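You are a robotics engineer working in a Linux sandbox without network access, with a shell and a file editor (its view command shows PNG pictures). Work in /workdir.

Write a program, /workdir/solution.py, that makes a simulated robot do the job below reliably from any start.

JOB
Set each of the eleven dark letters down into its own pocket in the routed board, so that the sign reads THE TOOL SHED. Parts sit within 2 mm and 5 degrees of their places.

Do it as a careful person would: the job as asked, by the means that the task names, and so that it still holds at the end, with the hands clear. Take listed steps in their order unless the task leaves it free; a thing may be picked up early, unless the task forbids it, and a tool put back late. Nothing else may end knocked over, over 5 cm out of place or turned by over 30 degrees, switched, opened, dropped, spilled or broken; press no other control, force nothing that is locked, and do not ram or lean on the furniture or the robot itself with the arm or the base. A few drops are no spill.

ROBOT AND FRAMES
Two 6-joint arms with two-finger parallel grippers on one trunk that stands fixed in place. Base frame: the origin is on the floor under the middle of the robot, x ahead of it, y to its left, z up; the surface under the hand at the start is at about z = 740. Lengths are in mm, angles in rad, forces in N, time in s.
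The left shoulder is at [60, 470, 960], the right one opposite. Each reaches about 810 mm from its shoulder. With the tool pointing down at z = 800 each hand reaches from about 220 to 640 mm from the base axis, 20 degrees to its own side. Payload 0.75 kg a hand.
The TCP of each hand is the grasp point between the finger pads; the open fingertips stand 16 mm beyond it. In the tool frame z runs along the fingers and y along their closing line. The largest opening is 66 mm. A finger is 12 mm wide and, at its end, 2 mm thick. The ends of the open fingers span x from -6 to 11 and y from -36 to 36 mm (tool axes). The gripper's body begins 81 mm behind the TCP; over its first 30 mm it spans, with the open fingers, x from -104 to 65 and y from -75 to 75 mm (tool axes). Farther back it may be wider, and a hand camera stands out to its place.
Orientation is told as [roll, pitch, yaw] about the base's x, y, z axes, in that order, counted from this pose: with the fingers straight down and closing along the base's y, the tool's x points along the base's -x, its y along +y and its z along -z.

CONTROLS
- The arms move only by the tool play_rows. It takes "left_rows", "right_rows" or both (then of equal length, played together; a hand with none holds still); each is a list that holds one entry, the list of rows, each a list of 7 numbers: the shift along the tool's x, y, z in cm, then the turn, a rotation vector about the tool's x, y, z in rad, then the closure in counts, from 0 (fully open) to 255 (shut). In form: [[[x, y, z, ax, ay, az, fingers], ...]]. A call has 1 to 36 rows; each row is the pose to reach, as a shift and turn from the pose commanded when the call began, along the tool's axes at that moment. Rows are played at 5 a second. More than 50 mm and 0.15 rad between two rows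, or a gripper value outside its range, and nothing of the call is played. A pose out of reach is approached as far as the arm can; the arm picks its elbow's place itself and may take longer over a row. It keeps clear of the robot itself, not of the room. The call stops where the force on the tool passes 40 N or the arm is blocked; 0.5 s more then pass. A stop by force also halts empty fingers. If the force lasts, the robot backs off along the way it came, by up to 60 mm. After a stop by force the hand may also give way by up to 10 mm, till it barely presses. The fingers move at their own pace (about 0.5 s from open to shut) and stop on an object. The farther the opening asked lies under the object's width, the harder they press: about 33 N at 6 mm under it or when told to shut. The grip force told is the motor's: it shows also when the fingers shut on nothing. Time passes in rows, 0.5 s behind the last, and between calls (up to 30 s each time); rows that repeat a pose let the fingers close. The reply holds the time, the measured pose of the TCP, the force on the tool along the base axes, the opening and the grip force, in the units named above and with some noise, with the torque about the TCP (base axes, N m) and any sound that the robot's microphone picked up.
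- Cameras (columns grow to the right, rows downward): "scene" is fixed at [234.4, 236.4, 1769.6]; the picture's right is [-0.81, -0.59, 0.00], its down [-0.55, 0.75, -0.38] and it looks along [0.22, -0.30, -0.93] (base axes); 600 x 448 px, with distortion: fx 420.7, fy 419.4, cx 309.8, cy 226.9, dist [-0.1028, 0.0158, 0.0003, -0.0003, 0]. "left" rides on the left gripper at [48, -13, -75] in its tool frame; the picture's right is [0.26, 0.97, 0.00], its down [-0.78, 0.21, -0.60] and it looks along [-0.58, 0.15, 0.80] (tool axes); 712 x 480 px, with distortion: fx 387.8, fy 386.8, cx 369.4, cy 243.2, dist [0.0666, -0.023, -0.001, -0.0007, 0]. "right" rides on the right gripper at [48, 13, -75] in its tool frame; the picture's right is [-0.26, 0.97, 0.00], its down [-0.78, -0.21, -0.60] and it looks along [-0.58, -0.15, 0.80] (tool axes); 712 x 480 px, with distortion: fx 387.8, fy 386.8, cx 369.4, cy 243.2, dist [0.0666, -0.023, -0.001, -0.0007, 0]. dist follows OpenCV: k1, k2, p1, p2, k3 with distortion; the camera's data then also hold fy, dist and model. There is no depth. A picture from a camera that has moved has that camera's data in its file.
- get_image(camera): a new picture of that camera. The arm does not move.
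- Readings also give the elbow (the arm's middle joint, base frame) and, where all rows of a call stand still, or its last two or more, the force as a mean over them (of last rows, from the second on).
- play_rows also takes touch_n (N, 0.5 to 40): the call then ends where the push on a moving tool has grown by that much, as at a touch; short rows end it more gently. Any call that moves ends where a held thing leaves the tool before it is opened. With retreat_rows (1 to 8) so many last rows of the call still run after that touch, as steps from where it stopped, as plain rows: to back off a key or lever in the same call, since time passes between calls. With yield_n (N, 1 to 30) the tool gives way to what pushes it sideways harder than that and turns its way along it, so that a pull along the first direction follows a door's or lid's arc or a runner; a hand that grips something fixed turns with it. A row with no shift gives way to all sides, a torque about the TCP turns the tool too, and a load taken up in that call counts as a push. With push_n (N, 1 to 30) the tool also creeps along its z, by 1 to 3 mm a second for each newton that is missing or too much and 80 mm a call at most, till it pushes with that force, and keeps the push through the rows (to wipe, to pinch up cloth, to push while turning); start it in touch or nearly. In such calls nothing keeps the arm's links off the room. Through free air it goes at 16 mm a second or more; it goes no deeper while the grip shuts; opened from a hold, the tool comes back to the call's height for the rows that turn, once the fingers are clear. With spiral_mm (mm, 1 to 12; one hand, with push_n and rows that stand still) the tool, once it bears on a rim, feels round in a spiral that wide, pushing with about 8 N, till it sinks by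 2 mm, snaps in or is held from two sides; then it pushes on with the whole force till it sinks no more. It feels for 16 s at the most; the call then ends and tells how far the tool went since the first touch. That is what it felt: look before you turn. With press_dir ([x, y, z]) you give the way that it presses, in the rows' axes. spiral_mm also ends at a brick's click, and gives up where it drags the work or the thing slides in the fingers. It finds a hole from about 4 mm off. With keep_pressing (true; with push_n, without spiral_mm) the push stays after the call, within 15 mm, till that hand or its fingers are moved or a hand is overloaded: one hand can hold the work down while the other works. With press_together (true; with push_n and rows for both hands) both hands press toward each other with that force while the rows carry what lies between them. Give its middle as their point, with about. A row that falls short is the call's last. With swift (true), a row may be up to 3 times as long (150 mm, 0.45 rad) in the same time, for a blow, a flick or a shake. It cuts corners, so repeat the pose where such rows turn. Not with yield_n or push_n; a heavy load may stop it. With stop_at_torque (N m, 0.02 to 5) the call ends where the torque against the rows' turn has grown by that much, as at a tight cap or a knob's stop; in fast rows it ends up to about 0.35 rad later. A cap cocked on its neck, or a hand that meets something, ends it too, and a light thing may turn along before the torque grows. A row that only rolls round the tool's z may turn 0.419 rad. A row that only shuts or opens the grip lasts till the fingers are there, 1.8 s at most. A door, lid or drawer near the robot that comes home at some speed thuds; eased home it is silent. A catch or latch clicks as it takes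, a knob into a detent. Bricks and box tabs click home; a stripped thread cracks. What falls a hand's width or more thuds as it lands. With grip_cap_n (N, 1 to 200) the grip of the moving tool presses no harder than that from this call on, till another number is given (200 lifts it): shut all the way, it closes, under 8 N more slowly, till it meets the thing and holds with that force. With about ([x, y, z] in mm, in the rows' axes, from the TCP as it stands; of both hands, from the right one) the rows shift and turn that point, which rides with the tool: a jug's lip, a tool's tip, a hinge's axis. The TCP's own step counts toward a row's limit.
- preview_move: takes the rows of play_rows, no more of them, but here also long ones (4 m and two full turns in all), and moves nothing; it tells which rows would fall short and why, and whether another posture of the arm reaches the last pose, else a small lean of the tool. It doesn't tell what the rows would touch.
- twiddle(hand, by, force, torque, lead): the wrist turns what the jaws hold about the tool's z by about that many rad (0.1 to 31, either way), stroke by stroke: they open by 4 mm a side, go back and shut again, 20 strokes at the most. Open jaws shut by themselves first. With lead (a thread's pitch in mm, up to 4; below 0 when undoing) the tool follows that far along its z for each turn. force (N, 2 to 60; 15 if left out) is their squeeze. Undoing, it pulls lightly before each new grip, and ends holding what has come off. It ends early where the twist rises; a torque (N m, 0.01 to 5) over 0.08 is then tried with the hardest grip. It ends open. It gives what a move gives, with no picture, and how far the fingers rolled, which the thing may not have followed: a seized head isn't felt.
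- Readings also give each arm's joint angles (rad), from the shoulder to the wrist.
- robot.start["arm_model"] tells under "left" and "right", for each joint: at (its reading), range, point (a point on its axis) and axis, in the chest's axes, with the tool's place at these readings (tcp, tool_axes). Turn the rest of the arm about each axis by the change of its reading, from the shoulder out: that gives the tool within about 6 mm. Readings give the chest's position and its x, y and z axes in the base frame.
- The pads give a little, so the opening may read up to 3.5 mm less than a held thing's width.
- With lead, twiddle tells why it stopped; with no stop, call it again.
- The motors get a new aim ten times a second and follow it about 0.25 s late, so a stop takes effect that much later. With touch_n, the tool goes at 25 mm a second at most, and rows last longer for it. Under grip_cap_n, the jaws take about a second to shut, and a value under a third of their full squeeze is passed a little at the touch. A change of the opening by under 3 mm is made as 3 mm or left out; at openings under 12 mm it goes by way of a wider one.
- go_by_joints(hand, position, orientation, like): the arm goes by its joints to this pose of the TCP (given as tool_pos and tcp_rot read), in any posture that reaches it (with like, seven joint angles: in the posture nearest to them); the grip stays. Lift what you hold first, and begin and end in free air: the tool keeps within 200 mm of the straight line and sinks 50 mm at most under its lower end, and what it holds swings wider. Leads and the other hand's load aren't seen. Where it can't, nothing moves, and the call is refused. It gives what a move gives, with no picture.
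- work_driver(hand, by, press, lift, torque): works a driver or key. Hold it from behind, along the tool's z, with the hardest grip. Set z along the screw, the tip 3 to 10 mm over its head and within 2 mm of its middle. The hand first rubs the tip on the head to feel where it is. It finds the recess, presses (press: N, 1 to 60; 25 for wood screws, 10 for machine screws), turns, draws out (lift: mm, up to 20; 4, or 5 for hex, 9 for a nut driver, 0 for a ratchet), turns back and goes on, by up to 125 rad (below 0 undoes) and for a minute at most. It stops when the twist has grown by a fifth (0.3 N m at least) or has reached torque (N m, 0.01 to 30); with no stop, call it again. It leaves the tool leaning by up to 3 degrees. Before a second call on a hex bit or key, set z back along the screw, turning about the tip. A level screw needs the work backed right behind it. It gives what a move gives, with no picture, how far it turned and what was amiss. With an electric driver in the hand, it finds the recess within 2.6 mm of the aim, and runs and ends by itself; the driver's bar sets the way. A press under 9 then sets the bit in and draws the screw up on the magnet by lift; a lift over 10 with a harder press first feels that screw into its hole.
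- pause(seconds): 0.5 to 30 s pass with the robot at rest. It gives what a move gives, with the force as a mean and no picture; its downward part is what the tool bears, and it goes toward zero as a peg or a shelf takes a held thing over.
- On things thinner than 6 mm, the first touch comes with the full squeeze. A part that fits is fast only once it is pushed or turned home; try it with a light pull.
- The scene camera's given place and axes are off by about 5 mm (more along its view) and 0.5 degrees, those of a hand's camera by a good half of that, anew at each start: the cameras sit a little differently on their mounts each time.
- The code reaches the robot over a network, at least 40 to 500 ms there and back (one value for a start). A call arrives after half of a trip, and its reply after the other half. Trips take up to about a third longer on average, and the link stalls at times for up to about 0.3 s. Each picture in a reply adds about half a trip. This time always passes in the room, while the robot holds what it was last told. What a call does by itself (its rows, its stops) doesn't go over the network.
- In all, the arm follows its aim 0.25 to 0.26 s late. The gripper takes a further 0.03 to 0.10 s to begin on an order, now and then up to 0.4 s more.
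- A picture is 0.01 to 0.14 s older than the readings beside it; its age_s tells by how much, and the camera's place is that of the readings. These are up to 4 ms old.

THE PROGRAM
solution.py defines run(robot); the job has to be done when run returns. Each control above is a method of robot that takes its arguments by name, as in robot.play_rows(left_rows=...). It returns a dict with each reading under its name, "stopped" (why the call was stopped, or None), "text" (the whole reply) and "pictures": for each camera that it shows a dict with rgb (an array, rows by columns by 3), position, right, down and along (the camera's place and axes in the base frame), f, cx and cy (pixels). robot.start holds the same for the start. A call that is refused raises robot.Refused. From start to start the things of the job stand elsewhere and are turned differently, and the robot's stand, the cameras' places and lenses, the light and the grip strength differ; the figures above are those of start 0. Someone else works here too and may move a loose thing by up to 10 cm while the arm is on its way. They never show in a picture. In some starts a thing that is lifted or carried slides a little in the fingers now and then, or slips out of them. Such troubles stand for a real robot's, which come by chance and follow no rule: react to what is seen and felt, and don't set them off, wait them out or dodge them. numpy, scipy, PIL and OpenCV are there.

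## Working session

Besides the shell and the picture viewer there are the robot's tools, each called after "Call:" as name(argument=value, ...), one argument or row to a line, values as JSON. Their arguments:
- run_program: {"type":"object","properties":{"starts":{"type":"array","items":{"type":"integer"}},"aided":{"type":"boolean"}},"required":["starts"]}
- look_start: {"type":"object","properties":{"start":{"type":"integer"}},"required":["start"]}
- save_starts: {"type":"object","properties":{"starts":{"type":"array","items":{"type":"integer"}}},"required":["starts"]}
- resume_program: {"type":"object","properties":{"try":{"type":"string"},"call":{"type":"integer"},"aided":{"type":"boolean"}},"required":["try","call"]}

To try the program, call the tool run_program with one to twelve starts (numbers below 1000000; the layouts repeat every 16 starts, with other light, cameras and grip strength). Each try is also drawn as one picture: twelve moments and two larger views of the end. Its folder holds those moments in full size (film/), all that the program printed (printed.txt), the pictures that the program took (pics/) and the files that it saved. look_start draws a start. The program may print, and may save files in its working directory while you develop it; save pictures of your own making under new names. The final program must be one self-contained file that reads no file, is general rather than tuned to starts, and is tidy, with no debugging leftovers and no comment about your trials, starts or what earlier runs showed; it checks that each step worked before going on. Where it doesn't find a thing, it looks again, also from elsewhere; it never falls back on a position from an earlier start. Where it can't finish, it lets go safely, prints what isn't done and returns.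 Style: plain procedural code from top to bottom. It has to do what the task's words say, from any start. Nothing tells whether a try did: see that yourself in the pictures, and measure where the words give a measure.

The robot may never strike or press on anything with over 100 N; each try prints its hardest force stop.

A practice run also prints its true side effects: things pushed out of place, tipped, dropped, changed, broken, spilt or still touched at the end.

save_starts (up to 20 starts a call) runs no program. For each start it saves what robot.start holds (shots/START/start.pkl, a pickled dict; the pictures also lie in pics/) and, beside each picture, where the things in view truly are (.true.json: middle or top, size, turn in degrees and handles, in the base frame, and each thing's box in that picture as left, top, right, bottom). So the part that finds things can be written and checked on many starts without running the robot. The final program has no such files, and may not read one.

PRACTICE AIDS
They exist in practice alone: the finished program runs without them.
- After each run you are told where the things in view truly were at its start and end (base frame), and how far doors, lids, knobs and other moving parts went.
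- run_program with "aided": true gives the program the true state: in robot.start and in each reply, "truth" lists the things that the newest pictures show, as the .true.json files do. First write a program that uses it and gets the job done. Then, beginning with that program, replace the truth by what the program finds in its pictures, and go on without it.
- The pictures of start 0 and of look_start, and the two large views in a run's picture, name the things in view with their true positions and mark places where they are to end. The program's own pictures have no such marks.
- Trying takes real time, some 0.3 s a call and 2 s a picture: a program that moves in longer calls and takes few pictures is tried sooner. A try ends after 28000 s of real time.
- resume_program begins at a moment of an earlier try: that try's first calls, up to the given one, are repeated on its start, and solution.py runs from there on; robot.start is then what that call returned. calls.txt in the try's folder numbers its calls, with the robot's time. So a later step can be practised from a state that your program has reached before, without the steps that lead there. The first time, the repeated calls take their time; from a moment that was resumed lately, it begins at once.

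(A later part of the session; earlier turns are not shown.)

```bash
cd /workdir && wc -l src/*.py && cat dev/x6.py && cat dev/trace.py
```

```text
  124 src/a_geom.py
  120 src/b_cam.py
   68 src/c_board.py
   91 src/d_arm.py
   58 src/e_fingers.py
  194 src/f_letters.py
  122 src/g_motion.py
  218 src/h_plan.py
  146 src/i_travel.py
  199 src/j_find.py
  254 src/k_handle.py
   61 src/z_main.py
 1655 total

VARS=[(3,12,6),(3.5,18,6),(3,18,3),(4.5,18,8)]; CNT=[0]
_feel=feel_for_pocket
def feel_for_pocket(robot,world,arm,seat,drift):
    rng=np.random.default_rng(CNT[0]); CNT[0]+=1; letter=arm['held']
    for k in range(len(VARS)):
        v=(k+CNT[0])%len(VARS); TUNE[:]=VARS[v]
        if k:
            tool=seat@inverse(letter['hold']); go_straight(robot,arm,raised(tool_now(arm),30),6)
            travel(robot,world,arm,moved(raised(tool,45),np.r_[rng.uniform(-25,0),rng.uniform(-25,25),0,0,0,rng.uniform(-.1,.1)]))
            travel(robot,world,arm,raised(tool,24))
            if not holding(world,arm): return False
            view,d=look_over_board(robot,world,arm); fit_hold(world,arm,view,STEADY)
            if d is None: return False
            drift=d
        P('VAR',v,letter['kind']); r=_feel(robot,world,arm,seat,drift)
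        if not holding(world,arm): return False
    return r


# ======== development tracing
import pickle, time, traceback, copy
np.set_printoptions(precision=2,suppress=True,linewidth=200)
G=globals(); R=[None]; SNAP=[]
class Logged:
    def __init__(s,robot):
        s.r=robot; s.start=robot.start; s.Refused=robot.Refused; s.log=[('start',{},robot.start)]; s.truth=robot.start.get('truth',[]); s.last=robot.start
    def __getattr__(s,name):
        def call(**kw):
            try: r=getattr(s.r,name)(**kw)
            except s.Refused as e:
                s.log.append((name,kw,{'refused':str(e)})); print('REFUSED',name,e); raise
            s.log.append((name,kw,r))
            if 'truth' in r: s.truth=r['truth']
            if 't' in r: s.last=r
            if r.get('stopped'): P('STOPPED',name,r['stopped'])
            for l in r.get('text','').split('\n'):
                if 'sound' in l.lower() or 'thud' in l: P('SOUND',l[:150])
            return r
        return call
def P(*a): print('[%d %.0fs]'%(len(R[0].log)-1,R[0].last['t']),*a,flush=True)
def sp(T): return '(%.1f %.1f %.1f y%.0f t%.1f)'%(*T[:3,3],np.degrees(yaw_of(T)),np.degrees(tilt_of(T)))
def sd(A,B):
    d=step_between(A,B); return '%s %s'%(d[:3],np.degrees(d[3:]))
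def tr(world,pose):
    T=[t for t in R[0].truth if 'letter' in t['name']]
    if not T: return ''
    p=(flat(495,0,758,-np.pi/2)@inverse(world['board'])@pose)[:3,3]
    t=min(T,key=lambda t:np.linalg.norm(np.array(t['centre'])-p))
    return 'TRUE %s d%s y%s t%s'%(t['name'][0],np.round(np.array(t['centre'])-p,1),t['yaw'],t['tilt'])
def snap(tag,world,arm):
    SNAP.append((tag,len(R[0].log)-1,copy.deepcopy(({k:v for k,v in world.items()},{k:v for k,v in arm.items() if k not in('viewpoints','sightings')}))))
def wrap(name):
    def deco(fn):
        inner=G[name]; G[name]=lambda *a,**k: fn(inner,*a,**k)
    return deco
@wrap('find_board_and_card')
def _(f,robot,world,arms):
    r=f(robot,world,arms); P('board',r and (sp(world['board']),sp(world['card']))); return r
@wrap('calibrate')
def _(f,robot,world,arm):
    r=f(robot,world,arm); P('calibrated',arm['side'],r,len(arm['sightings']),arm['errors'][:6],arm['errors'][6:9]); return r
@wrap('plan_viewpoints')
def _(f,robot,world,arm):
    t=time.process_time(); f(robot,world,arm); P('viewpoints',len(arm['viewpoints']),'%.1fs'%(time.process_time()-t))
@wrap('observe')
def _(f,world,arm,view):
    snap('observe',world,arm); old={id(l):(l,l['kind'],l['pose']) for l in world['letters']}; t=time.process_time(); r=f(world,arm,view); o=[]
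    for l in world['letters']:
        if id(l) not in old: o.append('+%s%s s%.1f %s'%(l['kind'],sp(l['pose']),l['scale'],tr(world,l['pose'])))
        else:
            _,k,p=old.pop(id(l))
            if k!=l['kind']: o.append('KIND %s>%s'%(k,l['kind']))
            elif np.linalg.norm(p[:3,3]-l['pose'][:3,3])>3: o.append('shift %s %s'%(k,l['pose'][:3,3]-p[:3,3]))
    o+=['GONE %s%s'%(k,sp(p)) for _,k,p in old.values()]
    P('  observe',arm['side'],sp(tool_now(arm)),'%.1fs'%(time.process_time()-t),'; '.join(o),'puzzles',[p[:2].astype(int).tolist() for p in r]); return r
@wrap('next_move')
def _(f,world,arms,letters,pocket):
    t=time.process_time(); m=f(world,arms,letters,pocket)
    P('== pocket',pocket,POCKETS[pocket][0],len(letters),m and (m['arm']['side'],sp(m['letter']['pose']),m['grip']['name'][1:],m['grip']['width'],'lean %.0f'%np.degrees(np.arccos(-m['grip']['tool'][2,2])),'cost %.1f'%m['cost'],'direct' if m['pocket'] is not None else 'STAGE '+sp(m['goal'])),'%.1fs'%(time.process_time()-t)); return m
@wrap('clearing_move')
def _(f,world,arms,letters,pocket):
    m=f(world,arms,letters,pocket); P('== CLEARING',m and m['letter']['kind']); return m
@wrap('pinched')
def _(f,tool,pose,grip):
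    P('  pinch off',sd(pose@grip['tool'],tool)); return f(tool,pose,grip)
@wrap('pick_up')
def _(f,robot,world,move):
    r=f(robot,world,move); P('  picked' if r else '  PICK FAILED','gap',move['arm']['gap'],'grip',robot.last.get(move['arm']['side']+'_grasp_force')); return r
FITS=[]
@wrap('fit_letter')
def _(f,*a,**k):
    r=f(*a,**k); FITS.append(r); return r
@wrap('fit_hold')
def _(f,world,arm,view,stiff):
    snap('hold',world,arm); FITS.clear(); h=arm['held']['hold']; r=f(world,arm,view,stiff)
    P('  hold' if r else '  HOLD UNSEEN',['%.2f/%d'%x[1:] for x in FITS[:2]],'MULTI %.2f'%max(x[1] for x in FITS[2:]) if len(FITS)>2 else '',sd(h,arm['held']['hold']),tr(world,view['pose']@inverse(arm['mount'])@arm['held']['hold'])); return r
@wrap('look_over_board')
def _(f,robot,world,arm):
    before=tool_now(arm); v,d=f(robot,world,arm)
    if d is None: P('  BOARD UNSEEN')
    elif np.linalg.norm(step_between(before,d@tool_now(arm))[:3])>1.5: P('  drift',sd(before,d@tool_now(arm)))
    return v,d
@wrap('feel_for_pocket')
def _(f,robot,world,arm,seat,drift):
    n=len(robot.log); hold=arm['held']['hold']; r=f(robot,world,arm,seat,drift); s=arm['side']; o=[]
    for _,_,rep in robot.log[n:]:
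        d=step_between(seat,drift@true_tool(s,joints_of(s,read_tool(rep,s)),arm['errors'])@hold); o.append('%.1f,%.1f,%.1f'%tuple(d[:3]))
    P('  sank' if r else '  NO SINK',len(o),' '.join(o),'rot',np.degrees(d[3:])); return r
@wrap('seat_share')
def _(f,world,view,letter):
    r=f(world,view,letter); seat=letter['pose']
    if r is not None and (r<0.65 or not INSP) or (r is None and not INSP): P('  sits' if r and r>0.55 else '  SITS?',letter['kind'],r and '%.2f'%r,'slant %.0f'%np.degrees(slant_of(view['pose'],letter)),tr(world,seat))
    return r
INSP=[]
@wrap('inspect')
def _(f,robot,world,arms,letters):
    INSP.append(1); n=len(world['letters']); P('== inspect',len(letters)); f(robot,world,arms,letters); INSP.pop(); P('  inspected, lost',n-len(world['letters']))
@wrap('go_by_joints')
def _(f,robot,arm,aim):
    if 'bias' in arm: P('  RESYNC',arm['side'],arm['bias']*1000)
    f(robot,arm,aim)
@wrap('set_down')
def _(f,robot,world,arm,wish):
    l=arm['held']; f(robot,world,arm,wish); P('  set down',l['kind'],sp(l['pose']))
@wrap('holding')
def _(f,world,arm):
    l=arm['held']; r=f(world,arm)
    if l and not r: P('  DROPPED',l['kind'],sp(tool_now(arm)))
    return r
_run=run
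def run(robot):
    R[0]=Logged(robot)
    try: _run(R[0])
    finally:
        P('end cpu %.0f'%time.process_time()); print('\n'*3000); pickle.dump(R[0].log,open('log.pkl','wb')); pickle.dump(SNAP,open('snap.pkl','wb'))
```

```bash
cd /workdir && cat src/a_geom.py src/b_cam.py src/c_board.py src/d_arm.py src/e_fingers.py
```

```text
"""Sets eleven letters into the pockets of a routed board, so that it reads THE TOOL SHED.

Poses are 4 x 4 matrices in the base frame; lengths are in mm.
"""
import contextlib
import itertools

import cv2
import numpy as np
from scipy.ndimage import map_coordinates
from scipy.spatial.transform import Rotation

# ---------------------------------------------------------------- the things of the job

TABLE_Z = 740.0
THICK = 18.0            # of the letters and of the board
POCKET_DEPTH = 6.0
PLAY = 0.4              # between a letter and the wall of its pocket
ROUNDING = 0.2          # a letter's edges show this much inside its outline

# Outlines about a letter's middle, with the material to the left of each edge.
OUTLINES = {
    "T": [[(-4.5, -23), (4.5, -23), (4.5, 14), (16, 14), (16, 23), (-16, 23), (-16, 14), (-4.5, 14)]],
    "H": [[(-16, -23), (-7, -23), (-7, -4.5), (7, -4.5), (7, -23), (16, -23), (16, 23), (7, 23),
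           (7, 4.5), (-7, 4.5), (-7, 23), (-16, 23)]],
    "E": [[(-16, -23), (16, -23), (16, -14), (-7, -14), (-7, -4.5), (10, -4.5), (10, 4.5), (-7, 4.5),
           (-7, 14), (16, 14), (16, 23), (-16, 23)]],
    "L": [[(-16, -23), (16, -23), (16, -14), (-7, -14), (-7, 23), (-16, 23)]],
    "S": [[(-16, -23), (9, -23), (16, -16), (16, -2.5), (9, 4.5), (-7, 4.5), (-7, 14), (16, 14), (16, 23),
           (-9, 23), (-16, 16), (-16, 2.5), (-9, -4.5), (7, -4.5), (7, -14), (-16, -14)]],
    "O": [[(-8, -23), (8, -23), (16, -15), (16, 15), (8, 23), (-8, 23), (-16, 15), (-16, -15)],
          [(-7, -11), (-7, 11), (-4, 14), (4, 14), (7, 11), (7, -11), (4, -14), (-4, -14)]],
    "D": [[(-16, -23), (5, -23), (16, -12), (16, 12), (5, 23), (-16, 23)],
          [(-7, 14), (1, 14), (7, 8), (7, -8), (1, -14), (-7, -14)]],
}
HALF_TURN_ALIKE = "HOS"

# The pockets in reading order, about the middle of the board's top.
POCKETS = [("T", -143, 36), ("H", -99, 36), ("E", -55, 36),
           ("T", 11, 36), ("O", 55, 36), ("O", 99, 36), ("L", 143, 36),
           ("S", -66, -36), ("H", -22, -36), ("E", 22, -36), ("D", 66, -36)]
BOARD_RIM = [(-178, -90), (178, -90), (190, -78), (190, 78), (178, 90), (-178, 90), (-190, 78), (-190, -78)]
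DIAMONDS = [[(x - 22, -36), (x, -44), (x + 22, -36), (x, -28)] for x in (-118, 118)]
BRACKETS = [[(u * x, v * y) for x, y in ((156, 88), (176, 88), (188, 76), (188, 56), (209, 56), (209, 109), (156, 109))]
            for u in (-1, 1) for v in (-1, 1)]
BORDER = (178.5, 78.5)  # half sizes of the printed border line, which is 2 mm wide


# ---------------------------------------------------------------- poses

def turn(vector):
    return cv2.Rodrigues(np.asarray(vector, float))[0]


def turn_of(R):
    return Rotation.from_matrix(R).as_rotvec()


def frame(p=(0, 0, 0), R=np.eye(3)):
    T = np.eye(4)
    T[:3, :3], T[:3, 3] = R, p
    return T


def flat(x, y, z, yaw):
    return frame((x, y, z), turn((0, 0, yaw)))


def inverse(T):
    return frame(-T[:3, :3].T @ T[:3, 3], T[:3, :3].T)


def carry(T, points):
    return np.asarray(points, float) @ T[:3, :3].T + T[:3, 3]


def moved(T, step):
    """T shifted by step[:3] and turned about its own origin by step[3:], in the base's axes."""
    return frame(T[:3, 3] + step[:3], turn(step[3:]) @ T[:3, :3])


def raised(T, height):
    return frame(T[:3, 3] + (0, 0, height), T[:3, :3])


def step_between(A, B):
    return np.concatenate([B[:3, 3] - A[:3, 3], turn_of(B[:3, :3] @ A[:3, :3].T)])


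def yaw_of(T):
    return np.arctan2(T[1, 0], T[0, 0])


def tilt_of(T):
    return np.arccos(np.clip(T[2, 2], -1, 1))


def unit(v):
    return v / np.maximum(np.linalg.norm(v, axis=-1, keepdims=True), 1e-9)


def sides_of(loops):
    """Starts and ends of all edges of some closed outlines."""
    loops = [np.array(loop, float) for loop in loops]
    return np.vstack(loops), np.vstack([np.roll(loop, -1, 0) for loop in loops])


def points_along(starts, ends, spacing, margin):
    """Points spread over straight edges, each with its edge's direction and number."""
    points, ways, numbers = [], [], []
    for number, (a, b) in enumerate(zip(starts, ends)):
        length = np.linalg.norm(b - a)
        count = max(1, int(round((length - 2 * margin) / spacing)))
        for s in margin + (np.arange(count) + 0.5) * (length - 2 * margin) / count:
            points.append(a + (b - a) * s / length)
            ways.append((b - a) / length)
            numbers.append(number)
    return np.array(points), np.array(ways), np.array(numbers)


def at_height(points, z):
    return np.column_stack([points, np.full(len(points), float(z))])


# ---------------------------------------------------------------- cameras and edge fitting

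def camera_pose(picture):
    u, _, vt = np.linalg.svd(np.array([picture["right"], picture["down"], picture["along"]], float).T)
    return frame(picture["position"], u @ vt)


def make_view(picture, pose):
    """A picture with its lens, its pose and the mask of the pixels that show the room."""
    rgb = np.asarray(picture["rgb"], np.float32)
    return {"pose": pose, "rgb": rgb,
            "focal": np.array([picture["f"], picture.get("fy", picture["f"])], float),
            "centre": np.array([picture["cx"], picture["cy"]], float),
            "dist": np.array(picture.get("dist", np.zeros(5)), float),
            "grey": cv2.GaussianBlur(rgb[..., :2].mean(2), (0, 0), 0.7),
            "free": np.ones(rgb.shape[:2], np.uint8)}


def project(view, points):
    q = (np.asarray(points, float) - view["pose"][:3, 3]) @ view["pose"][:3, :3]
    depth = np.maximum(q[..., 2], 1.0)
    x, y = q[..., 0] / depth, q[..., 1] / depth
    k1, k2, p1, p2, k3 = view["dist"]
    r2 = np.minimum(x * x + y * y, 2.0)
    gain = 1 + r2 * (k1 + r2 * (k2 + r2 * k3))
    bent = np.stack([x * gain + 2 * p1 * x * y + p2 * (r2 + 2 * x * x),
                     y * gain + p1 * (r2 + 2 * y * y) + 2 * p2 * x * y], -1)
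    return np.where(q[..., 2:] > 1.0, bent * view["focal"] + view["centre"], -1e4)


def on_plane(view, pixel, z):
    """Where the ray through a pixel meets a level plane, or None."""
    lens = np.array([[view["focal"][0], 0, view["centre"][0]], [0, view["focal"][1], view["centre"][1]], [0, 0, 1]])
    x, y = cv2.undistortPoints(np.array([[pixel]], float), lens, view["dist"]).ravel()
    ray = view["pose"][:3, :3] @ (x, y, 1)
    if ray[2] > -0.05:
        return None
    return view["pose"][:3, 3] + ray * (z - view["pose"][2, 3]) / ray[2]


def sample(image, pixels):
    return map_coordinates(image, [pixels[..., 1], pixels[..., 0]], order=1, mode="nearest")


def within(mask, pixels):
    """Which pixels lie inside the picture and on the mask."""
    x, y = np.rint(pixels[..., 0]).astype(int), np.rint(pixels[..., 1]).astype(int)
    inside = (x >= 1) & (y >= 1) & (x < mask.shape[1] - 1) & (y < mask.shape[0] - 1)
    return inside & (mask[np.clip(y, 0, mask.shape[0] - 1), np.clip(x, 0, mask.shape[1] - 1)] > 0)


def paint_hull(mask, pixels, value):
    corners = np.rint(np.clip(pixels, -5000, 5000) * 8).astype(np.int32)
    cv2.fillConvexPoly(mask, cv2.convexHull(corners), value, shift=3)


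def edge_geometry(view, points, ways, pivot):
    """Pixels of edge points, the normals there (to the right of the edge, seen from the camera),
    and how far the edges move along them for a step of the thing about the pivot."""
    pixels = project(view, points)
    slope = np.stack([project(view, points + 0.05 * axis) - pixels for axis in np.eye(3)], -1) / 0.05
    along = unit(np.einsum("nij,nj->ni", slope, ways))
    normals = np.column_stack([-along[:, 1], along[:, 0]])
    pull = np.einsum("ni,nij->nj", normals, slope)
    return pixels, normals, np.hstack([pull, np.cross(points - pivot, pull)])


def best_peaks(strength, offsets, reach):
    """The offset and height of the best peak in each row, with a liking for near ones."""
    inner = strength[:, 1:-1]
    peaks = (inner >= strength[:, :-2]) & (inner > strength[:, 2:])
    liking = np.where(peaks, inner, 0) * np.exp(-0.5 * (offsets[1:-1] / reach) ** 2)
    rows, at = np.arange(len(strength)), liking.argmax(1) + 1
    before, top, after = strength[rows, at - 1], strength[rows, at], strength[rows, at + 1]
    fine = np.clip(0.5 * (before - after) / np.minimum(before - 2 * top + after, -1e-9), -1, 1)
    return offsets[at] + fine * (offsets[1] - offsets[0]), np.where(liking.max(1) > 0, top, 0)


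def find_bright_edges(view, pixels, normals, reach):
    """Offsets to edges that get brighter along their normals, and weights for them."""
    offsets = np.arange(-reach - 1.5, reach + 1.51, 0.5)
    profile = sample(view["grey"], pixels[:, None] + offsets[:, None] * normals[:, None])
    rise = (profile[:, 4:] - profile[:, :-4]) / (profile.max(1, keepdims=True) + 10)
    found, height = best_peaks(rise, offsets[2:-2], reach)
    return found, np.clip((height - 0.06) / 0.1, 0, 1)


def robust_step(rows, offsets, weights, scale, stiffness, strayed):
    """The step that brings edges to where they were found; a spring holds it near the first guess."""
    step = np.zeros(rows.shape[1])
    for sharpness in (0.3, 0.6, 1, 1, 1):
        w = weights / (1 + (sharpness * (offsets - rows @ step) / scale) ** 2) ** 2 / scale ** 2
        step = np.linalg.solve((rows.T * w) @ rows + stiffness, rows.T @ (w * offsets) - stiffness @ strayed)
    return step


def fit_edges(view, pose, edges_at, finder, reaches, stiffness, mask):
    """Moves a thing's pose till its edges lie on those of the picture.

    Returns the pose, the share of the edge points that found their edge, and their number.
    """
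    first, share, count = pose, 0.0, 0
    for reach in reaches:
        points, ways = edges_at(pose)
        pixels, normals, rows = edge_geometry(view, carry(pose, points), ways @ pose[:3, :3].T, pose[:3, 3])
        seen = within(mask, pixels + reach * normals) & within(mask, pixels - reach * normals)
        count = int(seen.sum())
        if count < 10:
            return pose, 0.0, count
        offsets, weights = finder(view, pixels[seen], normals[seen], reach)
        step = robust_step(rows[seen], offsets, weights, 0.35 * reach, stiffness, step_between(first, pose))
        pose = moved(pose, step)
        share = float(np.mean(weights * np.exp(-0.5 * ((offsets - rows[seen] @ step) / 0.7) ** 2)))
    return pose, share, count


def springs(shift, angle):
    return np.diag(1 / np.concatenate([np.broadcast_to(shift, 3), np.radians(np.broadcast_to(angle, 3))]) ** 2)


# ---------------------------------------------------------------- seeing the board

def board_edges():
    """Edge points of the board's top, with the darker side to their left."""
    loops = [np.array(loop) + (x, y) for kind, x, y in POCKETS for loop in OUTLINES[kind]]
    points, ways, _ = points_along(*sides_of(loops), 2.5, 1.2)
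    parts = [(points + PLAY * np.column_stack([ways[:, 1], -ways[:, 0]]), ways),
             points_along(*sides_of(DIAMONDS), 2.5, 3)[:2],
             points_along(*sides_of([BOARD_RIM[::-1]]), 6, 3)[:2]]
    for grown, order in ((1, 1), (-1, -1)):
        loop = np.array([(-1, -1), (1, -1), (1, 1), (-1, 1)])[::order] * (np.array(BORDER) + grown)
        parts.append(points_along(*sides_of([loop]), 6, 14)[:2])
    return tuple(at_height(np.vstack(part), 0) for part in zip(*parts))


BOARD_EDGES = board_edges()


def band_pass(image, mask, cell):
    def blurred(width):
        return (cv2.GaussianBlur(image * mask, (0, 0), width / cell)
                / (cv2.GaussianBlur(mask, (0, 0), width / cell) + 1e-3))
    return (blurred(2.0) - blurred(9.0)) * mask


def board_pattern(cell):
    """The board's light and dark as a plan, with so many mm to a pixel."""
    half = np.array([204, 104]) // cell
    plan = np.zeros(2 * half[::-1] + 1, np.uint8)

    def fill(loops, value):
        corners = [np.rint((np.array(loop) / cell + half) * 8).astype(np.int32) for loop in loops]
        cv2.fillPoly(plan, corners, value, cv2.LINE_AA, 3)

    fill([BOARD_RIM], 255)
    fill(DIAMONDS, 0)
    for kind, x, y in POCKETS:
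        fill([np.array(loop) + (x, y) for loop in OUTLINES[kind]], 0)
    return band_pass(plan.astype(np.float32), np.ones(plan.shape, np.float32), cell), half


def search_board(view, guess, reach, turns, cell=2):
    """The level pose within reach of a guess at which the board's plan matches best, and how well."""
    pattern, half = board_pattern(cell)
    extra = int(reach // cell)
    u, v = np.meshgrid(*[np.arange(-h - extra, h + extra + 1) * float(cell) for h in half])
    grid = np.stack([u, v, 0 * u], -1)
    light = np.log(view["grey"] + 15)
    best, best_pose = -1.0, guess
    for angle in turns:
        pose = guess @ flat(0, 0, 0, angle)
        pixels = project(view, carry(pose, grid))
        mask = within(view["free"], pixels).astype(np.float32)
        plan = band_pass(cv2.remap(light, pixels.astype(np.float32), None, cv2.INTER_LINEAR), mask, cell)
        plan = np.clip(plan, -0.4, 0.4)
        match = cv2.matchTemplate(plan, pattern, cv2.TM_CCORR)
        wanted = cv2.matchTemplate(mask, pattern ** 2, cv2.TM_CCORR) + 0.03 * (pattern ** 2).sum()
        present = cv2.matchTemplate(plan ** 2, np.ones_like(pattern), cv2.TM_CCORR) + 1.0
        _, score, _, (i, j) = cv2.minMaxLoc(match / np.sqrt(wanted * present))
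        if score > best:
            best, best_pose = score, pose @ frame(((i - extra) * cell, (j - extra) * cell, 0))
    return best_pose, best


def fit_board(view, guess, edges, stiffness):
    return fit_edges(view, guess, lambda pose: edges, find_bright_edges, (10, 8, 6, 4, 3, 2, 2), stiffness, view["free"])


# ---------------------------------------------------------------- the arms' geometry

SHOULDERS = {"left": np.array([60.0, 470.0, 960.0]), "right": np.array([60.0, -470.0, 960.0])}
UPPER_ARM, UPPER_ARM_BEND, FOREARM, HAND = 305.85, 0.196, 300.0, 199.8
JOINT_LOW = np.array([-2.0, -1.7, 0.30, -2.9, 0.25, -2.9])
JOINT_HIGH = np.array([2.0, 1.22, 3.0, 2.9, 2.1, 2.9])
FINGERS_DOWN = np.diag([-1.0, 1.0, -1.0])
TIP = np.array([2.6, 0.0, 16.0])    # the point between the fingertips, in the tool's frame
FULL_GAP = 66.0

# How far the joints' zeros, the arm's base and the tool may lie from where they are read.
ERROR_SPREAD = np.array([0.015, 0.006, 0.008, 0.04, 0.03, 0.05] + [15] * 3 + [0.006, 0.006, 0.03]
                        + [1] * 3 + [0.005] * 3)


def about_y(angle):
    c, s = np.cos(angle), np.sin(angle)
    return np.array([[c, 0, s], [0, 1, 0], [-s, 0, c]])


def about_z(angle):
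    c, s = np.cos(angle), np.sin(angle)
    return np.array([[c, -s, 0], [s, c, 0], [0, 0, 1]])


def tool_of(side, q):
    """The tool's pose by the six joint angles."""
    swing = about_z(q[0])
    fore = swing @ about_y(q[1] + q[2])
    R = fore @ about_z(q[3]) @ about_y(q[4]) @ about_z(q[5])
    elbow = SHOULDERS[side] + UPPER_ARM * swing @ about_y(q[1] + UPPER_ARM_BEND)[:, 2]
    return frame(elbow + FOREARM * fore[:, 2] + HAND * R[:, 2], R)


def joints_of(side, T):
    """The joint angles for a pose of the tool, elbow up; out of reach the arm is stretched."""
    wrist = T[:3, 3] - HAND * T[:3, 2] - SHOULDERS[side]
    bend = np.arccos(np.clip((wrist @ wrist - UPPER_ARM ** 2 - FOREARM ** 2) / (2 * UPPER_ARM * FOREARM), -1, 1))
    swing = np.arctan2(wrist[1], wrist[0])
    lift = (np.arctan2(np.hypot(wrist[0], wrist[1]), wrist[2]) - UPPER_ARM_BEND
            - np.arctan2(FOREARM * np.sin(bend), UPPER_ARM + FOREARM * np.cos(bend)))
    M = (about_z(swing) @ about_y(lift + bend + UPPER_ARM_BEND)).T @ T[:3, :3]
    return np.array([swing, lift, bend + UPPER_ARM_BEND, np.arctan2(M[1, 2], M[0, 2]),
                     np.arccos(np.clip(M[2, 2], -1, 1)), np.arctan2(M[2, 1], -M[2, 0])])


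def read_tool(reading, side):
    R = Rotation.from_euler("xyz", reading[side + "_tcp_rot"]).as_matrix() @ FINGERS_DOWN
    return frame(reading[side + "_tool_pos"], R)


def mounting_errors(errors):
    middle = np.array([450.0, 0.0, TABLE_Z])
    base = frame(middle + errors[6:9], turn(errors[9:12])) @ frame(-middle)
    return base, frame(errors[12:15], turn(errors[15:18]))


def true_tool(side, q, errors):
    """Where the tool truly is when the joints read q."""
    base, tool = mounting_errors(errors)
    return base @ tool_of(side, q + errors[:6]) @ tool


def joints_for(arm, T):
    """What the joints read when the tool truly is at T."""
    base, tool = mounting_errors(arm["errors"])
    return joints_of(arm["side"], inverse(base) @ T @ inverse(tool)) - arm["errors"][:6]


def reach_margin(arm, T):
    q = joints_for(arm, T)
    return min((q - JOINT_LOW).min(), (JOINT_HIGH - q).min())


def learn_errors(arm, q, seen_tool, spread):
    """Adds a sighting of the tool's true pose to the arm's calibration, and fits that anew."""
    arm["sightings"].append((q, seen_tool, spread * np.array([1, 1, 1, 0.004, 0.004, 0.004])))
    errors = arm["errors"]
    for _ in range(2):
        normal, pull = np.diag(ERROR_SPREAD ** -2.0), -errors / ERROR_SPREAD ** 2
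        for joints, seen, sigma in arm["sightings"]:
            now = true_tool(arm["side"], joints, errors)
            rows = np.array([step_between(now, true_tool(arm["side"], joints, errors + nudge))
                             for nudge in np.eye(18) * 1e-4]) / 1e-4 / sigma
            miss = step_between(now, seen) / sigma
            weight = 1 / (1 + miss @ miss / 200) if len(arm["sightings"]) > 6 else 1
            normal, pull = normal + weight * rows @ rows.T, pull + weight * rows @ miss
        errors = errors + np.linalg.solve(normal, pull)
    arm["errors"] = errors


# ---------------------------------------------------------------- seeing the fingers

# A finger in the tool's frame, with y counted outward from its tip's inner face.
FINGER_HULLS = [np.array([(-2.3, 0, 16), (7.5, 0, 16), (7.5, 2.1, 16), (-26.2, 6.6, -50), (-26.2, 32, -50),
                          (19, 26.6, -40), (22, 5.6, -40), (15, 6.6, -58)]),
                np.array([(30, 6, -46), (30, 45, -46), (36, 7, -56), (36, 45, -56), (0, 6, -50), (0, 45, -50)])]
FINGER_EDGES = (np.array([(-22.6, 5.6, -40), (-2.3, 0, 16), (7.5, 2.1, 16)]),
                np.array([(-2.3, 0, 16), (7.5, 0, 16), (13.8, 15.7, -15)]))


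def on_finger(points, sign, gap):
    return (points + (0, gap / 2, 0)) * (1, sign, 1)


def finger_mask(view, mount, gap, margin):
    """The pixels that the fingers leave free."""
    mask = np.ones(view["free"].shape, np.uint8)
    for sign in (-1, 1):
        for hull in FINGER_HULLS:
            paint_hull(mask, project(dict(view, pose=mount), on_finger(hull, sign, gap)), 0)
    return cv2.erode(mask, np.ones((2 * margin + 1,) * 2, np.uint8))


def finger_edges(gap):
    """Points on the fingers' outlines as the camera sees them, with the finger to their left."""
    points, ways, _ = points_along(*FINGER_EDGES, 1.5, 1.0)
    return (np.vstack([on_finger(points, sign, gap) for sign in (-1, 1)]),
            np.vstack([ways * (1, sign, 1) * -sign for sign in (-1, 1)]))


def fit_mount(views, gaps, mount):
    """The camera's pose in the tool's frame, from pictures of the fingers before a light ground.

    Returns it with the share of the fingers' outline that was found.
    """
    views, edges = [dict(view, pose=mount) for view in views], [finger_edges(gap) for gap in gaps]
    steps = np.arange(-10, 10.1, 1.25)
    shifts = np.stack(np.meshgrid(steps, steps, steps * 1.4), -1).reshape(-1, 3)
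    score = 0
    for view, (points, ways) in zip(views, edges):
        normals = edge_geometry(view, points, ways, TIP)[1]
        pixels, light = project(view, points + shifts[:, None]), np.log(view["grey"] + 10)
        contrast = sample(light, pixels + 5 * normals) - sample(light, pixels - 5 * normals)
        score = score + np.clip(contrast, -0.8, 0.8).mean(1)
    tool, share = frame(TIP + shifts[score.argmax()]), 0.0
    for reach in (8, 6, 4, 3, 2, 2):
        parts = []
        for view, (points, ways) in zip(views, edges):
            pixels, normals, rows = edge_geometry(view, carry(tool, points - TIP), ways @ tool[:3, :3].T, tool[:3, 3])
            seen = within(np.ones_like(view["free"]), pixels)
            parts.append((rows[seen], *find_bright_edges(view, pixels[seen], normals[seen], reach)))
        rows, offsets, weights = (np.concatenate(part) for part in zip(*parts))
        step = robust_step(rows, offsets, weights, 0.35 * reach, springs(5, 0.1), step_between(frame(TIP), tool))
        tool = moved(tool, step)
        share = float(np.mean(weights * (np.abs(offsets - rows @ step) < 1)))
    return inverse(tool @ frame(-TIP)) @ mount, share
```

```bash
cd /workdir && cat src/f_letters.py src/g_motion.py
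```

```text
# ---------------------------------------------------------------- seeing the letters

def letter_model(kind):
    """A letter's outline edges, and points on all edges of the solid."""
    starts, ends = sides_of(OUTLINES[kind])
    points, ways, _ = points_along(starts, ends, 2.0, 0.8)
    befores = np.vstack([np.roll(loop, 1, 0) for loop in OUTLINES[kind]])
    corner_ways = unit(unit(ends - starts) + unit(starts - befores))
    heights = np.linspace(-6.5, 6.5, 6)
    outward = np.vstack([ways, ways] + [corner_ways] * len(heights))[:, ::-1] * (1, -1)
    points = np.vstack([at_height(points, THICK / 2), at_height(points, -THICK / 2)]
                       + [at_height(starts, z) for z in heights])
    return {"starts": starts, "ends": ends, "outward": outward, "points": points - ROUNDING * at_height(outward, 0),
            "ways": np.vstack([at_height(ways, 0)] * 2 + [np.tile((0, 0, 1.0), (len(starts) * len(heights), 1))]),
            "corners": np.vstack([at_height(starts, THICK / 2), at_height(starts, -THICK / 2)])}


MODELS = {kind: letter_model(kind) for kind in OUTLINES}


def cross2(a, b):
    return a[..., 0] * b[..., 1] - a[..., 1] * b[..., 0]


def visible_edges(view, kind, pose):
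    """The points on a letter's edges that the letter itself doesn't hide."""
    model = MODELS[kind]
    points = model["points"]
    rays = carry(inverse(pose), view["pose"][:3, 3]) - points
    walls = (model["ends"] - model["starts"])[None]
    to_wall = model["starts"][None] - (points[:, :2] + (ROUNDING + 0.05) * model["outward"])[:, None]
    slant = cross2(rays[:, None], walls) + 1e-9
    on_ray, on_wall = cross2(to_wall, walls) / slant, cross2(to_wall, rays[:, None]) / slant
    height = points[:, 2:] + on_ray * rays[:, 2:]
    hidden = ((on_ray > 0) & (on_wall >= 0) & (on_wall <= 1) & (np.abs(height) < THICK / 2)).any(1)
    return points[~hidden], model["ways"][~hidden]


def paint_letter(mask, kind, pixels, value=1):
    """Paints a letter's silhouette from the pixels of its corners."""
    corners = np.rint(np.clip(pixels, -5000, 5000) * 8).astype(np.int32).reshape(2, -1, 2)
    loops = np.split(corners, np.cumsum([len(loop) for loop in OUTLINES[kind]])[:-1], 1)
    cv2.fillPoly(mask, [np.ascontiguousarray(loop[0]) for loop in loops], value, shift=3)
    for top, bottom in loops:
        for wall in np.stack([top, np.roll(top, -1, 0), np.roll(bottom, -1, 0), bottom], 1):
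            cv2.fillConvexPoly(mask, wall, value, shift=3)


def silhouette(view, kind, pose):
    mask = np.zeros_like(view["free"])
    pixels = project(view, carry(pose, MODELS[kind]["corners"]))
    if pixels.min() > -5000:
        paint_letter(mask, kind, pixels)
    return mask


def silhouettes(view, letters):
    mask = np.zeros_like(view["free"])
    for letter in letters:
        mask |= silhouette(view, letter["kind"], letter["pose"])
    return mask


def grown(mask, margin):
    return cv2.dilate(mask, cv2.getStructuringElement(cv2.MORPH_ELLIPSE, (2 * margin + 1,) * 2))


def find_colour_edges(view, pixels, normals, reach):
    """Offsets to edges of any kind in brightness or colour, and weights for them."""
    if "tints" not in view:
        r, g, b = np.moveaxis(cv2.GaussianBlur(view["rgb"], (0, 0), 0.8), 2, 0)
        view["tints"] = [(r + g + b) / 3, 1.2 * (r - g), 1.2 * (g - b)]
    offsets = np.arange(-reach - 1.5, reach + 1.51, 0.5)
    across = pixels[:, None] + offsets[:, None] * normals[:, None]
    spots = across + np.array([-1.5, 0, 1.5])[:, None, None, None] * (normals[:, ::-1] * (1, -1))[:, None]
    profile = np.array([sample(tint, spots).mean(0) for tint in view["tints"]])
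    change = np.linalg.norm(profile[..., 4:] - profile[..., :-4], axis=0) / (profile[0].mean(1, keepdims=True) + 15)
    found, height = best_peaks(change, offsets[2:-2], reach)
    return found, np.clip((height - 0.035) / 0.06, 0, 1)


def fit_letter(view, kind, guess, reaches, stiffness, mask, lowest=-THICK):
    """Fits a letter by its edges, down to a height in its own frame."""
    def edges_at(pose):
        points, ways = visible_edges(view, kind, pose)
        return points[points[:, 2] > lowest], ways[points[:, 2] > lowest]
    return fit_edges(view, guess, edges_at, find_colour_edges, reaches, stiffness, mask)


def hues(view):
    light = np.log(cv2.GaussianBlur(view["rgb"], (0, 0), 1.5) + 4)
    return np.stack([light[..., 0] - light[..., 1], light[..., 1] - light[..., 2], light[..., 1]], -1)


def letter_likeness(view, table_hue):
    """From -1 for table or board to 1 for a letter, which is less yellow; 0 on the fingers."""
    red, yellow, light = np.moveaxis(hues(view) - table_hue, 2, 0)
    matt, glossy = red - 0.4 * yellow - 0.007 * light - 0.047, red - yellow - 0.06
    evidence = np.maximum(matt, glossy) / 0.025 - 20 * np.clip(light - 0.15, 0, 1)
    return (np.clip(evidence, -1, 1) * view["free"]).astype(np.float32)


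def pixels_per_mm(view, point):
    return view["focal"][0] / max(20.0, (point - view["pose"][:3, 3]) @ view["pose"][:3, 2])


def match_silhouettes(view, likeness, spot, floor, shapes, reach):
    """Poses at which the silhouettes of the shapes cover most letter pixels near a spot on a level floor.

    A shape is a kind of letter with the attitude that it rests in.
    """
    zoom = 1.0 / pixels_per_mm(view, spot)
    middle, half = project(view, spot), 42
    size = 2 * (half + reach) + 1
    warp = np.column_stack([np.eye(2) * zoom, half + reach - zoom * middle])
    patch = cv2.warpAffine(cv2.GaussianBlur(likeness, (0, 0), 0.4 / zoom), warp, (size, size))
    matches = []
    for kind, attitude in shapes:
        corners = MODELS[kind]["corners"] @ attitude.T
        z = floor - corners[:, 2].min()
        centre = on_plane(view, middle, z)
        if centre is None:
            continue
        alike = kind in HALF_TURN_ALIKE and abs(attitude[2, 2]) > 0.9
        yaws = np.radians(np.arange(0, 180 if alike else 360, 10))
        scores, places = [], []
        for yaw in yaws:
            stamp = np.zeros((2 * half + 1,) * 2, np.float32)
            paint_letter(stamp, kind, (project(view, corners @ about_z(yaw).T + centre) - middle) * zoom + half)
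            _, score, _, place = cv2.minMaxLoc(cv2.matchTemplate(patch, stamp, cv2.TM_CCORR))
            scores.append(score)
            places.append(on_plane(view, middle + (np.array(place) - reach) / zoom, z))
        for i, score in enumerate(scores):
            if score >= max(scores[i - 1], scores[(i + 1) % len(scores)]) and places[i] is not None:
                matches.append((score, kind, frame(places[i], about_z(yaws[i]) @ attitude)))
    return sorted(matches, key=lambda match: -match[0])


def judge_letter(view, likeness, kind, guess, stiffness):
    """Fits a letter near a guess and tells how well it explains the picture."""
    scale = pixels_per_mm(view, guess[:3, 3])
    reaches = [max(2.0, round(scale * mm)) for mm in (3, 2.2, 1.5, 1, 0.7, 0.5)]
    mask = view["free"] & (likeness != 0)
    pose, share, count = fit_letter(view, kind, guess, reaches, stiffness, mask)
    inside = silhouette(view, kind, pose)
    rim = (grown(inside, int(3 * scale) + 2) > grown(inside, 1)) & (mask > 0)
    covered = likeness[(inside & mask) > 0]
    outline = project(view, carry(pose, MODELS[kind]["points"]))
    fill = covered.mean() if len(covered) else -1.0
    spill = np.clip(likeness[rim], 0, 1).mean() if rim.any() else 1.0
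    return {"kind": kind, "pose": pose, "edges": share, "fill": fill, "scale": scale,
            "seen": float(within(mask, outline).mean()), "score": share + 0.5 * fill - spill}


RESTING = springs((8, 8, 0.4), (0.2, 0.2, 10))
FACE_UP = [(kind, np.eye(3)) for kind in OUTLINES]


def identify(view, likeness, spot, floor, shapes, reach):
    """The letter that best explains the picture near a spot, with its lead over other readings."""
    matches = match_silhouettes(view, likeness, spot, floor, shapes, reach)
    matches = [match for match in matches[:14] if match[0] > max(60, 0.7 * matches[0][0])]
    fits = sorted((judge_letter(view, likeness, kind, pose, RESTING) for _, kind, pose in matches),
                  key=lambda fit: -fit["score"])
    if not fits:
        return None
    rivals = [fit["score"] for fit in fits if fit["kind"] != fits[0]["kind"]
              or misfit(fit["kind"], fit["pose"], fits[0]["pose"])[1] > np.radians(20)]
    return dict(fits[0], lead=fits[0]["score"] - max(rivals + [0.0]))


def symmetries(kind):
    """The turns that leave a letter looking the same."""
    turns = [np.eye(3)]
    if kind in HALF_TURN_ALIKE:
        turns.append(np.diag([-1.0, -1.0, 1.0]))
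    if kind in "THO":
        turns.append(np.diag([-1.0, 1.0, -1.0]))
    if kind in "EDHO":
        turns.append(np.diag([1.0, -1.0, -1.0]))
    return [frame(R=R) for R in turns]


def nearest_alike(kind, pose, goal):
    """Of the poses in which a letter looks the same, the one nearest to a goal."""
    return min((pose @ same for same in symmetries(kind)), key=lambda alike: np.linalg.norm(step_between(alike, goal)[3:]))


def misfit(kind, pose, goal):
    """How far a letter is from a pose, in mm and in rad."""
    step = step_between(nearest_alike(kind, pose, goal), goal)
    return np.linalg.norm(step[:3]), np.linalg.norm(step[3:])


# ---------------------------------------------------------------- moving an arm

def sag(q):
    """How far their weight pulls the joints beyond their aims."""
    swing = about_z(q[0])
    fore = swing @ about_y(q[1] + q[2])
    fingers = tool_of("left", q)[:3, 2]
    upper, lower, hand = np.sin(q[1] + UPPER_ARM_BEND), np.sin(q[1] + q[2]), fingers @ swing[:, 0]
    torque = np.cross(fingers, (0, 0, -1))
    return 1e-3 * np.array([0, 13.5 * upper + 16 * lower + 4 * hand, 7 * lower + 2 * hand,
                            9.5 * torque @ fore[:, 2], 6.8 * torque @ (fore @ about_z(q[3]))[:, 1], 0])


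def friction(q):
    """How far an aim has to lead a joint before that moves."""
    return 1e-3 * np.array([2.5, 8 + 13 * abs(np.sin(q[1] + UPPER_ARM_BEND)), 8, 2.5, 4, 4.5])


def take_reading(arm, reply):
    side = arm["side"]
    arm["q"] = joints_of(side, read_tool(reply, side))
    arm["gap"] = reply[side + "_finger_gap"]
    arm["force"] = np.array(reply[side + "_ft_force"], float)


def new_arm(start, side):
    arm = {"side": side, "out": 1 if side == "left" else -1, "errors": np.zeros(18), "sightings": [],
           "mount": inverse(read_tool(start, side)) @ camera_pose(start["pictures"][side]),
           "closure": 0, "held": None, "table_hue": None, "viewpoints": []}
    take_reading(arm, start)
    return arm


def tool_now(arm):
    return true_tool(arm["side"], arm["q"], arm["errors"])


def go_by_joints(robot, arm, aim):
    """Goes to joint aims in free air. Afterwards the commanded pose is known again."""
    T = tool_of(arm["side"], aim)
    angles = Rotation.from_matrix(T[:3, :3] @ FINGERS_DOWN).as_euler("xyz")
    like = np.insert(aim * ([-1, 1, 1, -1, 1, -1] if arm["side"] == "left" else 1), 2, 0)
    reply = robot.go_by_joints(hand=arm["side"], position=T[:3, 3].tolist(), orientation=angles.tolist(),
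                               like=like.tolist())
    take_reading(arm, reply)
    arm.update(aim=aim, bias=np.zeros(6), astray=bool(reply["stopped"]))


def play(robot, arm, aims, **options):
    """Plays joint aims as rows; returns why the robot stopped early, or None."""
    side, path = arm["side"], [arm["aim"]]
    for aim in aims:
        poses = [tool_of(side, q) for q in np.linspace(path[-1], aim, 5)]
        steps = 4 * np.array([step_between(a, b) for a, b in zip(poses, poses[1:])])
        count = 1 + int(max(np.linalg.norm(steps[:, :3], axis=1).max() / 45, np.linalg.norm(steps[:, 3:], axis=1).max() / 0.135))
        path.extend(np.linspace(path[-1], aim, count + 1)[1:])
    for first in range(1, len(path), 36):
        back = inverse(tool_of(side, arm["aim"]))
        steps = [back @ tool_of(side, aim) for aim in path[first:first + 36]]
        rows = [[*(step[:3, 3] / 10).tolist(), *turn_of(step[:3, :3]).tolist(), arm["closure"]] for step in steps]
        reply = robot.play_rows(**{side + "_rows": [rows]}, **options)
        take_reading(arm, reply)
        if reply["stopped"]:
            arm.update(aim=arm["q"], astray=True)
            return reply["stopped"]
        arm["aim"] = path[first + len(rows) - 1]
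    return None


def follow(robot, arm, path):
    """Leads the joints along a path, against their sag and their friction."""
    way = np.clip((arm["aim"] - arm["q"] + sag(arm["q"]) - arm["bias"]) / friction(arm["q"]), -1, 1)
    start, aims = arm["q"], []
    for before, q in zip([start] + list(path), path):
        way = np.clip(way + (q - before) / (0.001, 0.0005, 0.003, 0.002, 0.002, 0.002), -1, 1)
        aims.append(q - sag(q) + friction(q) * way + arm["bias"])
    stopped = play(robot, arm, aims)
    if not stopped:
        miss = np.clip(path[-1] - arm["q"], -0.012, 0.012)
        arm["bias"] = np.clip(0.9 * arm["bias"] + miss * (0.4, 0.6, 0.3, 0.3, 0.3, 0.3), -0.02, 0.02)
    return stopped


def straight_path(arm, start, goal, pace):
    """Joint angles along a straight way of the tool, with so many mm to a row."""
    step = step_between(start, goal)
    count = 1 + int(max(np.linalg.norm(step[:3]) / pace, np.linalg.norm(step[3:]) / 0.1))
    return [joints_for(arm, moved(start, step * k / count)) for k in range(1, count + 1)]


def go_straight(robot, arm, goal, pace):
    return follow(robot, arm, straight_path(arm, tool_now(arm), goal, pace))


def settle(robot, arm, goal, slack, tries):
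    """Corrects till the tool is within a slack (mm along x, y and z, and rad) of a goal."""
    for _ in range(tries):
        miss = step_between(tool_now(arm), goal)
        if (np.abs(miss[:3]) < slack[:3]).all() and (np.abs(miss[3:]) < slack[3:]).all():
            return True
        if go_straight(robot, arm, goal, 5):
            return False
    return False


def closure_for(gap):
    return int(np.clip(round(255 * (1 - gap / FULL_GAP)), 0, 255))


def set_gap(robot, arm, gap):
    arm["closure"] = closure_for(gap)
    play(robot, arm, [arm["aim"]] * 2)


def look(robot, arm):
    """A view from the hand's camera, placed by the arm's calibration."""
    picture = robot.get_image(camera=arm["side"])["pictures"][arm["side"]]
    view = make_view(picture, tool_now(arm) @ arm["mount"])
    view["free"] = finger_mask(view, arm["mount"], arm["gap"], 4)
    return view
```

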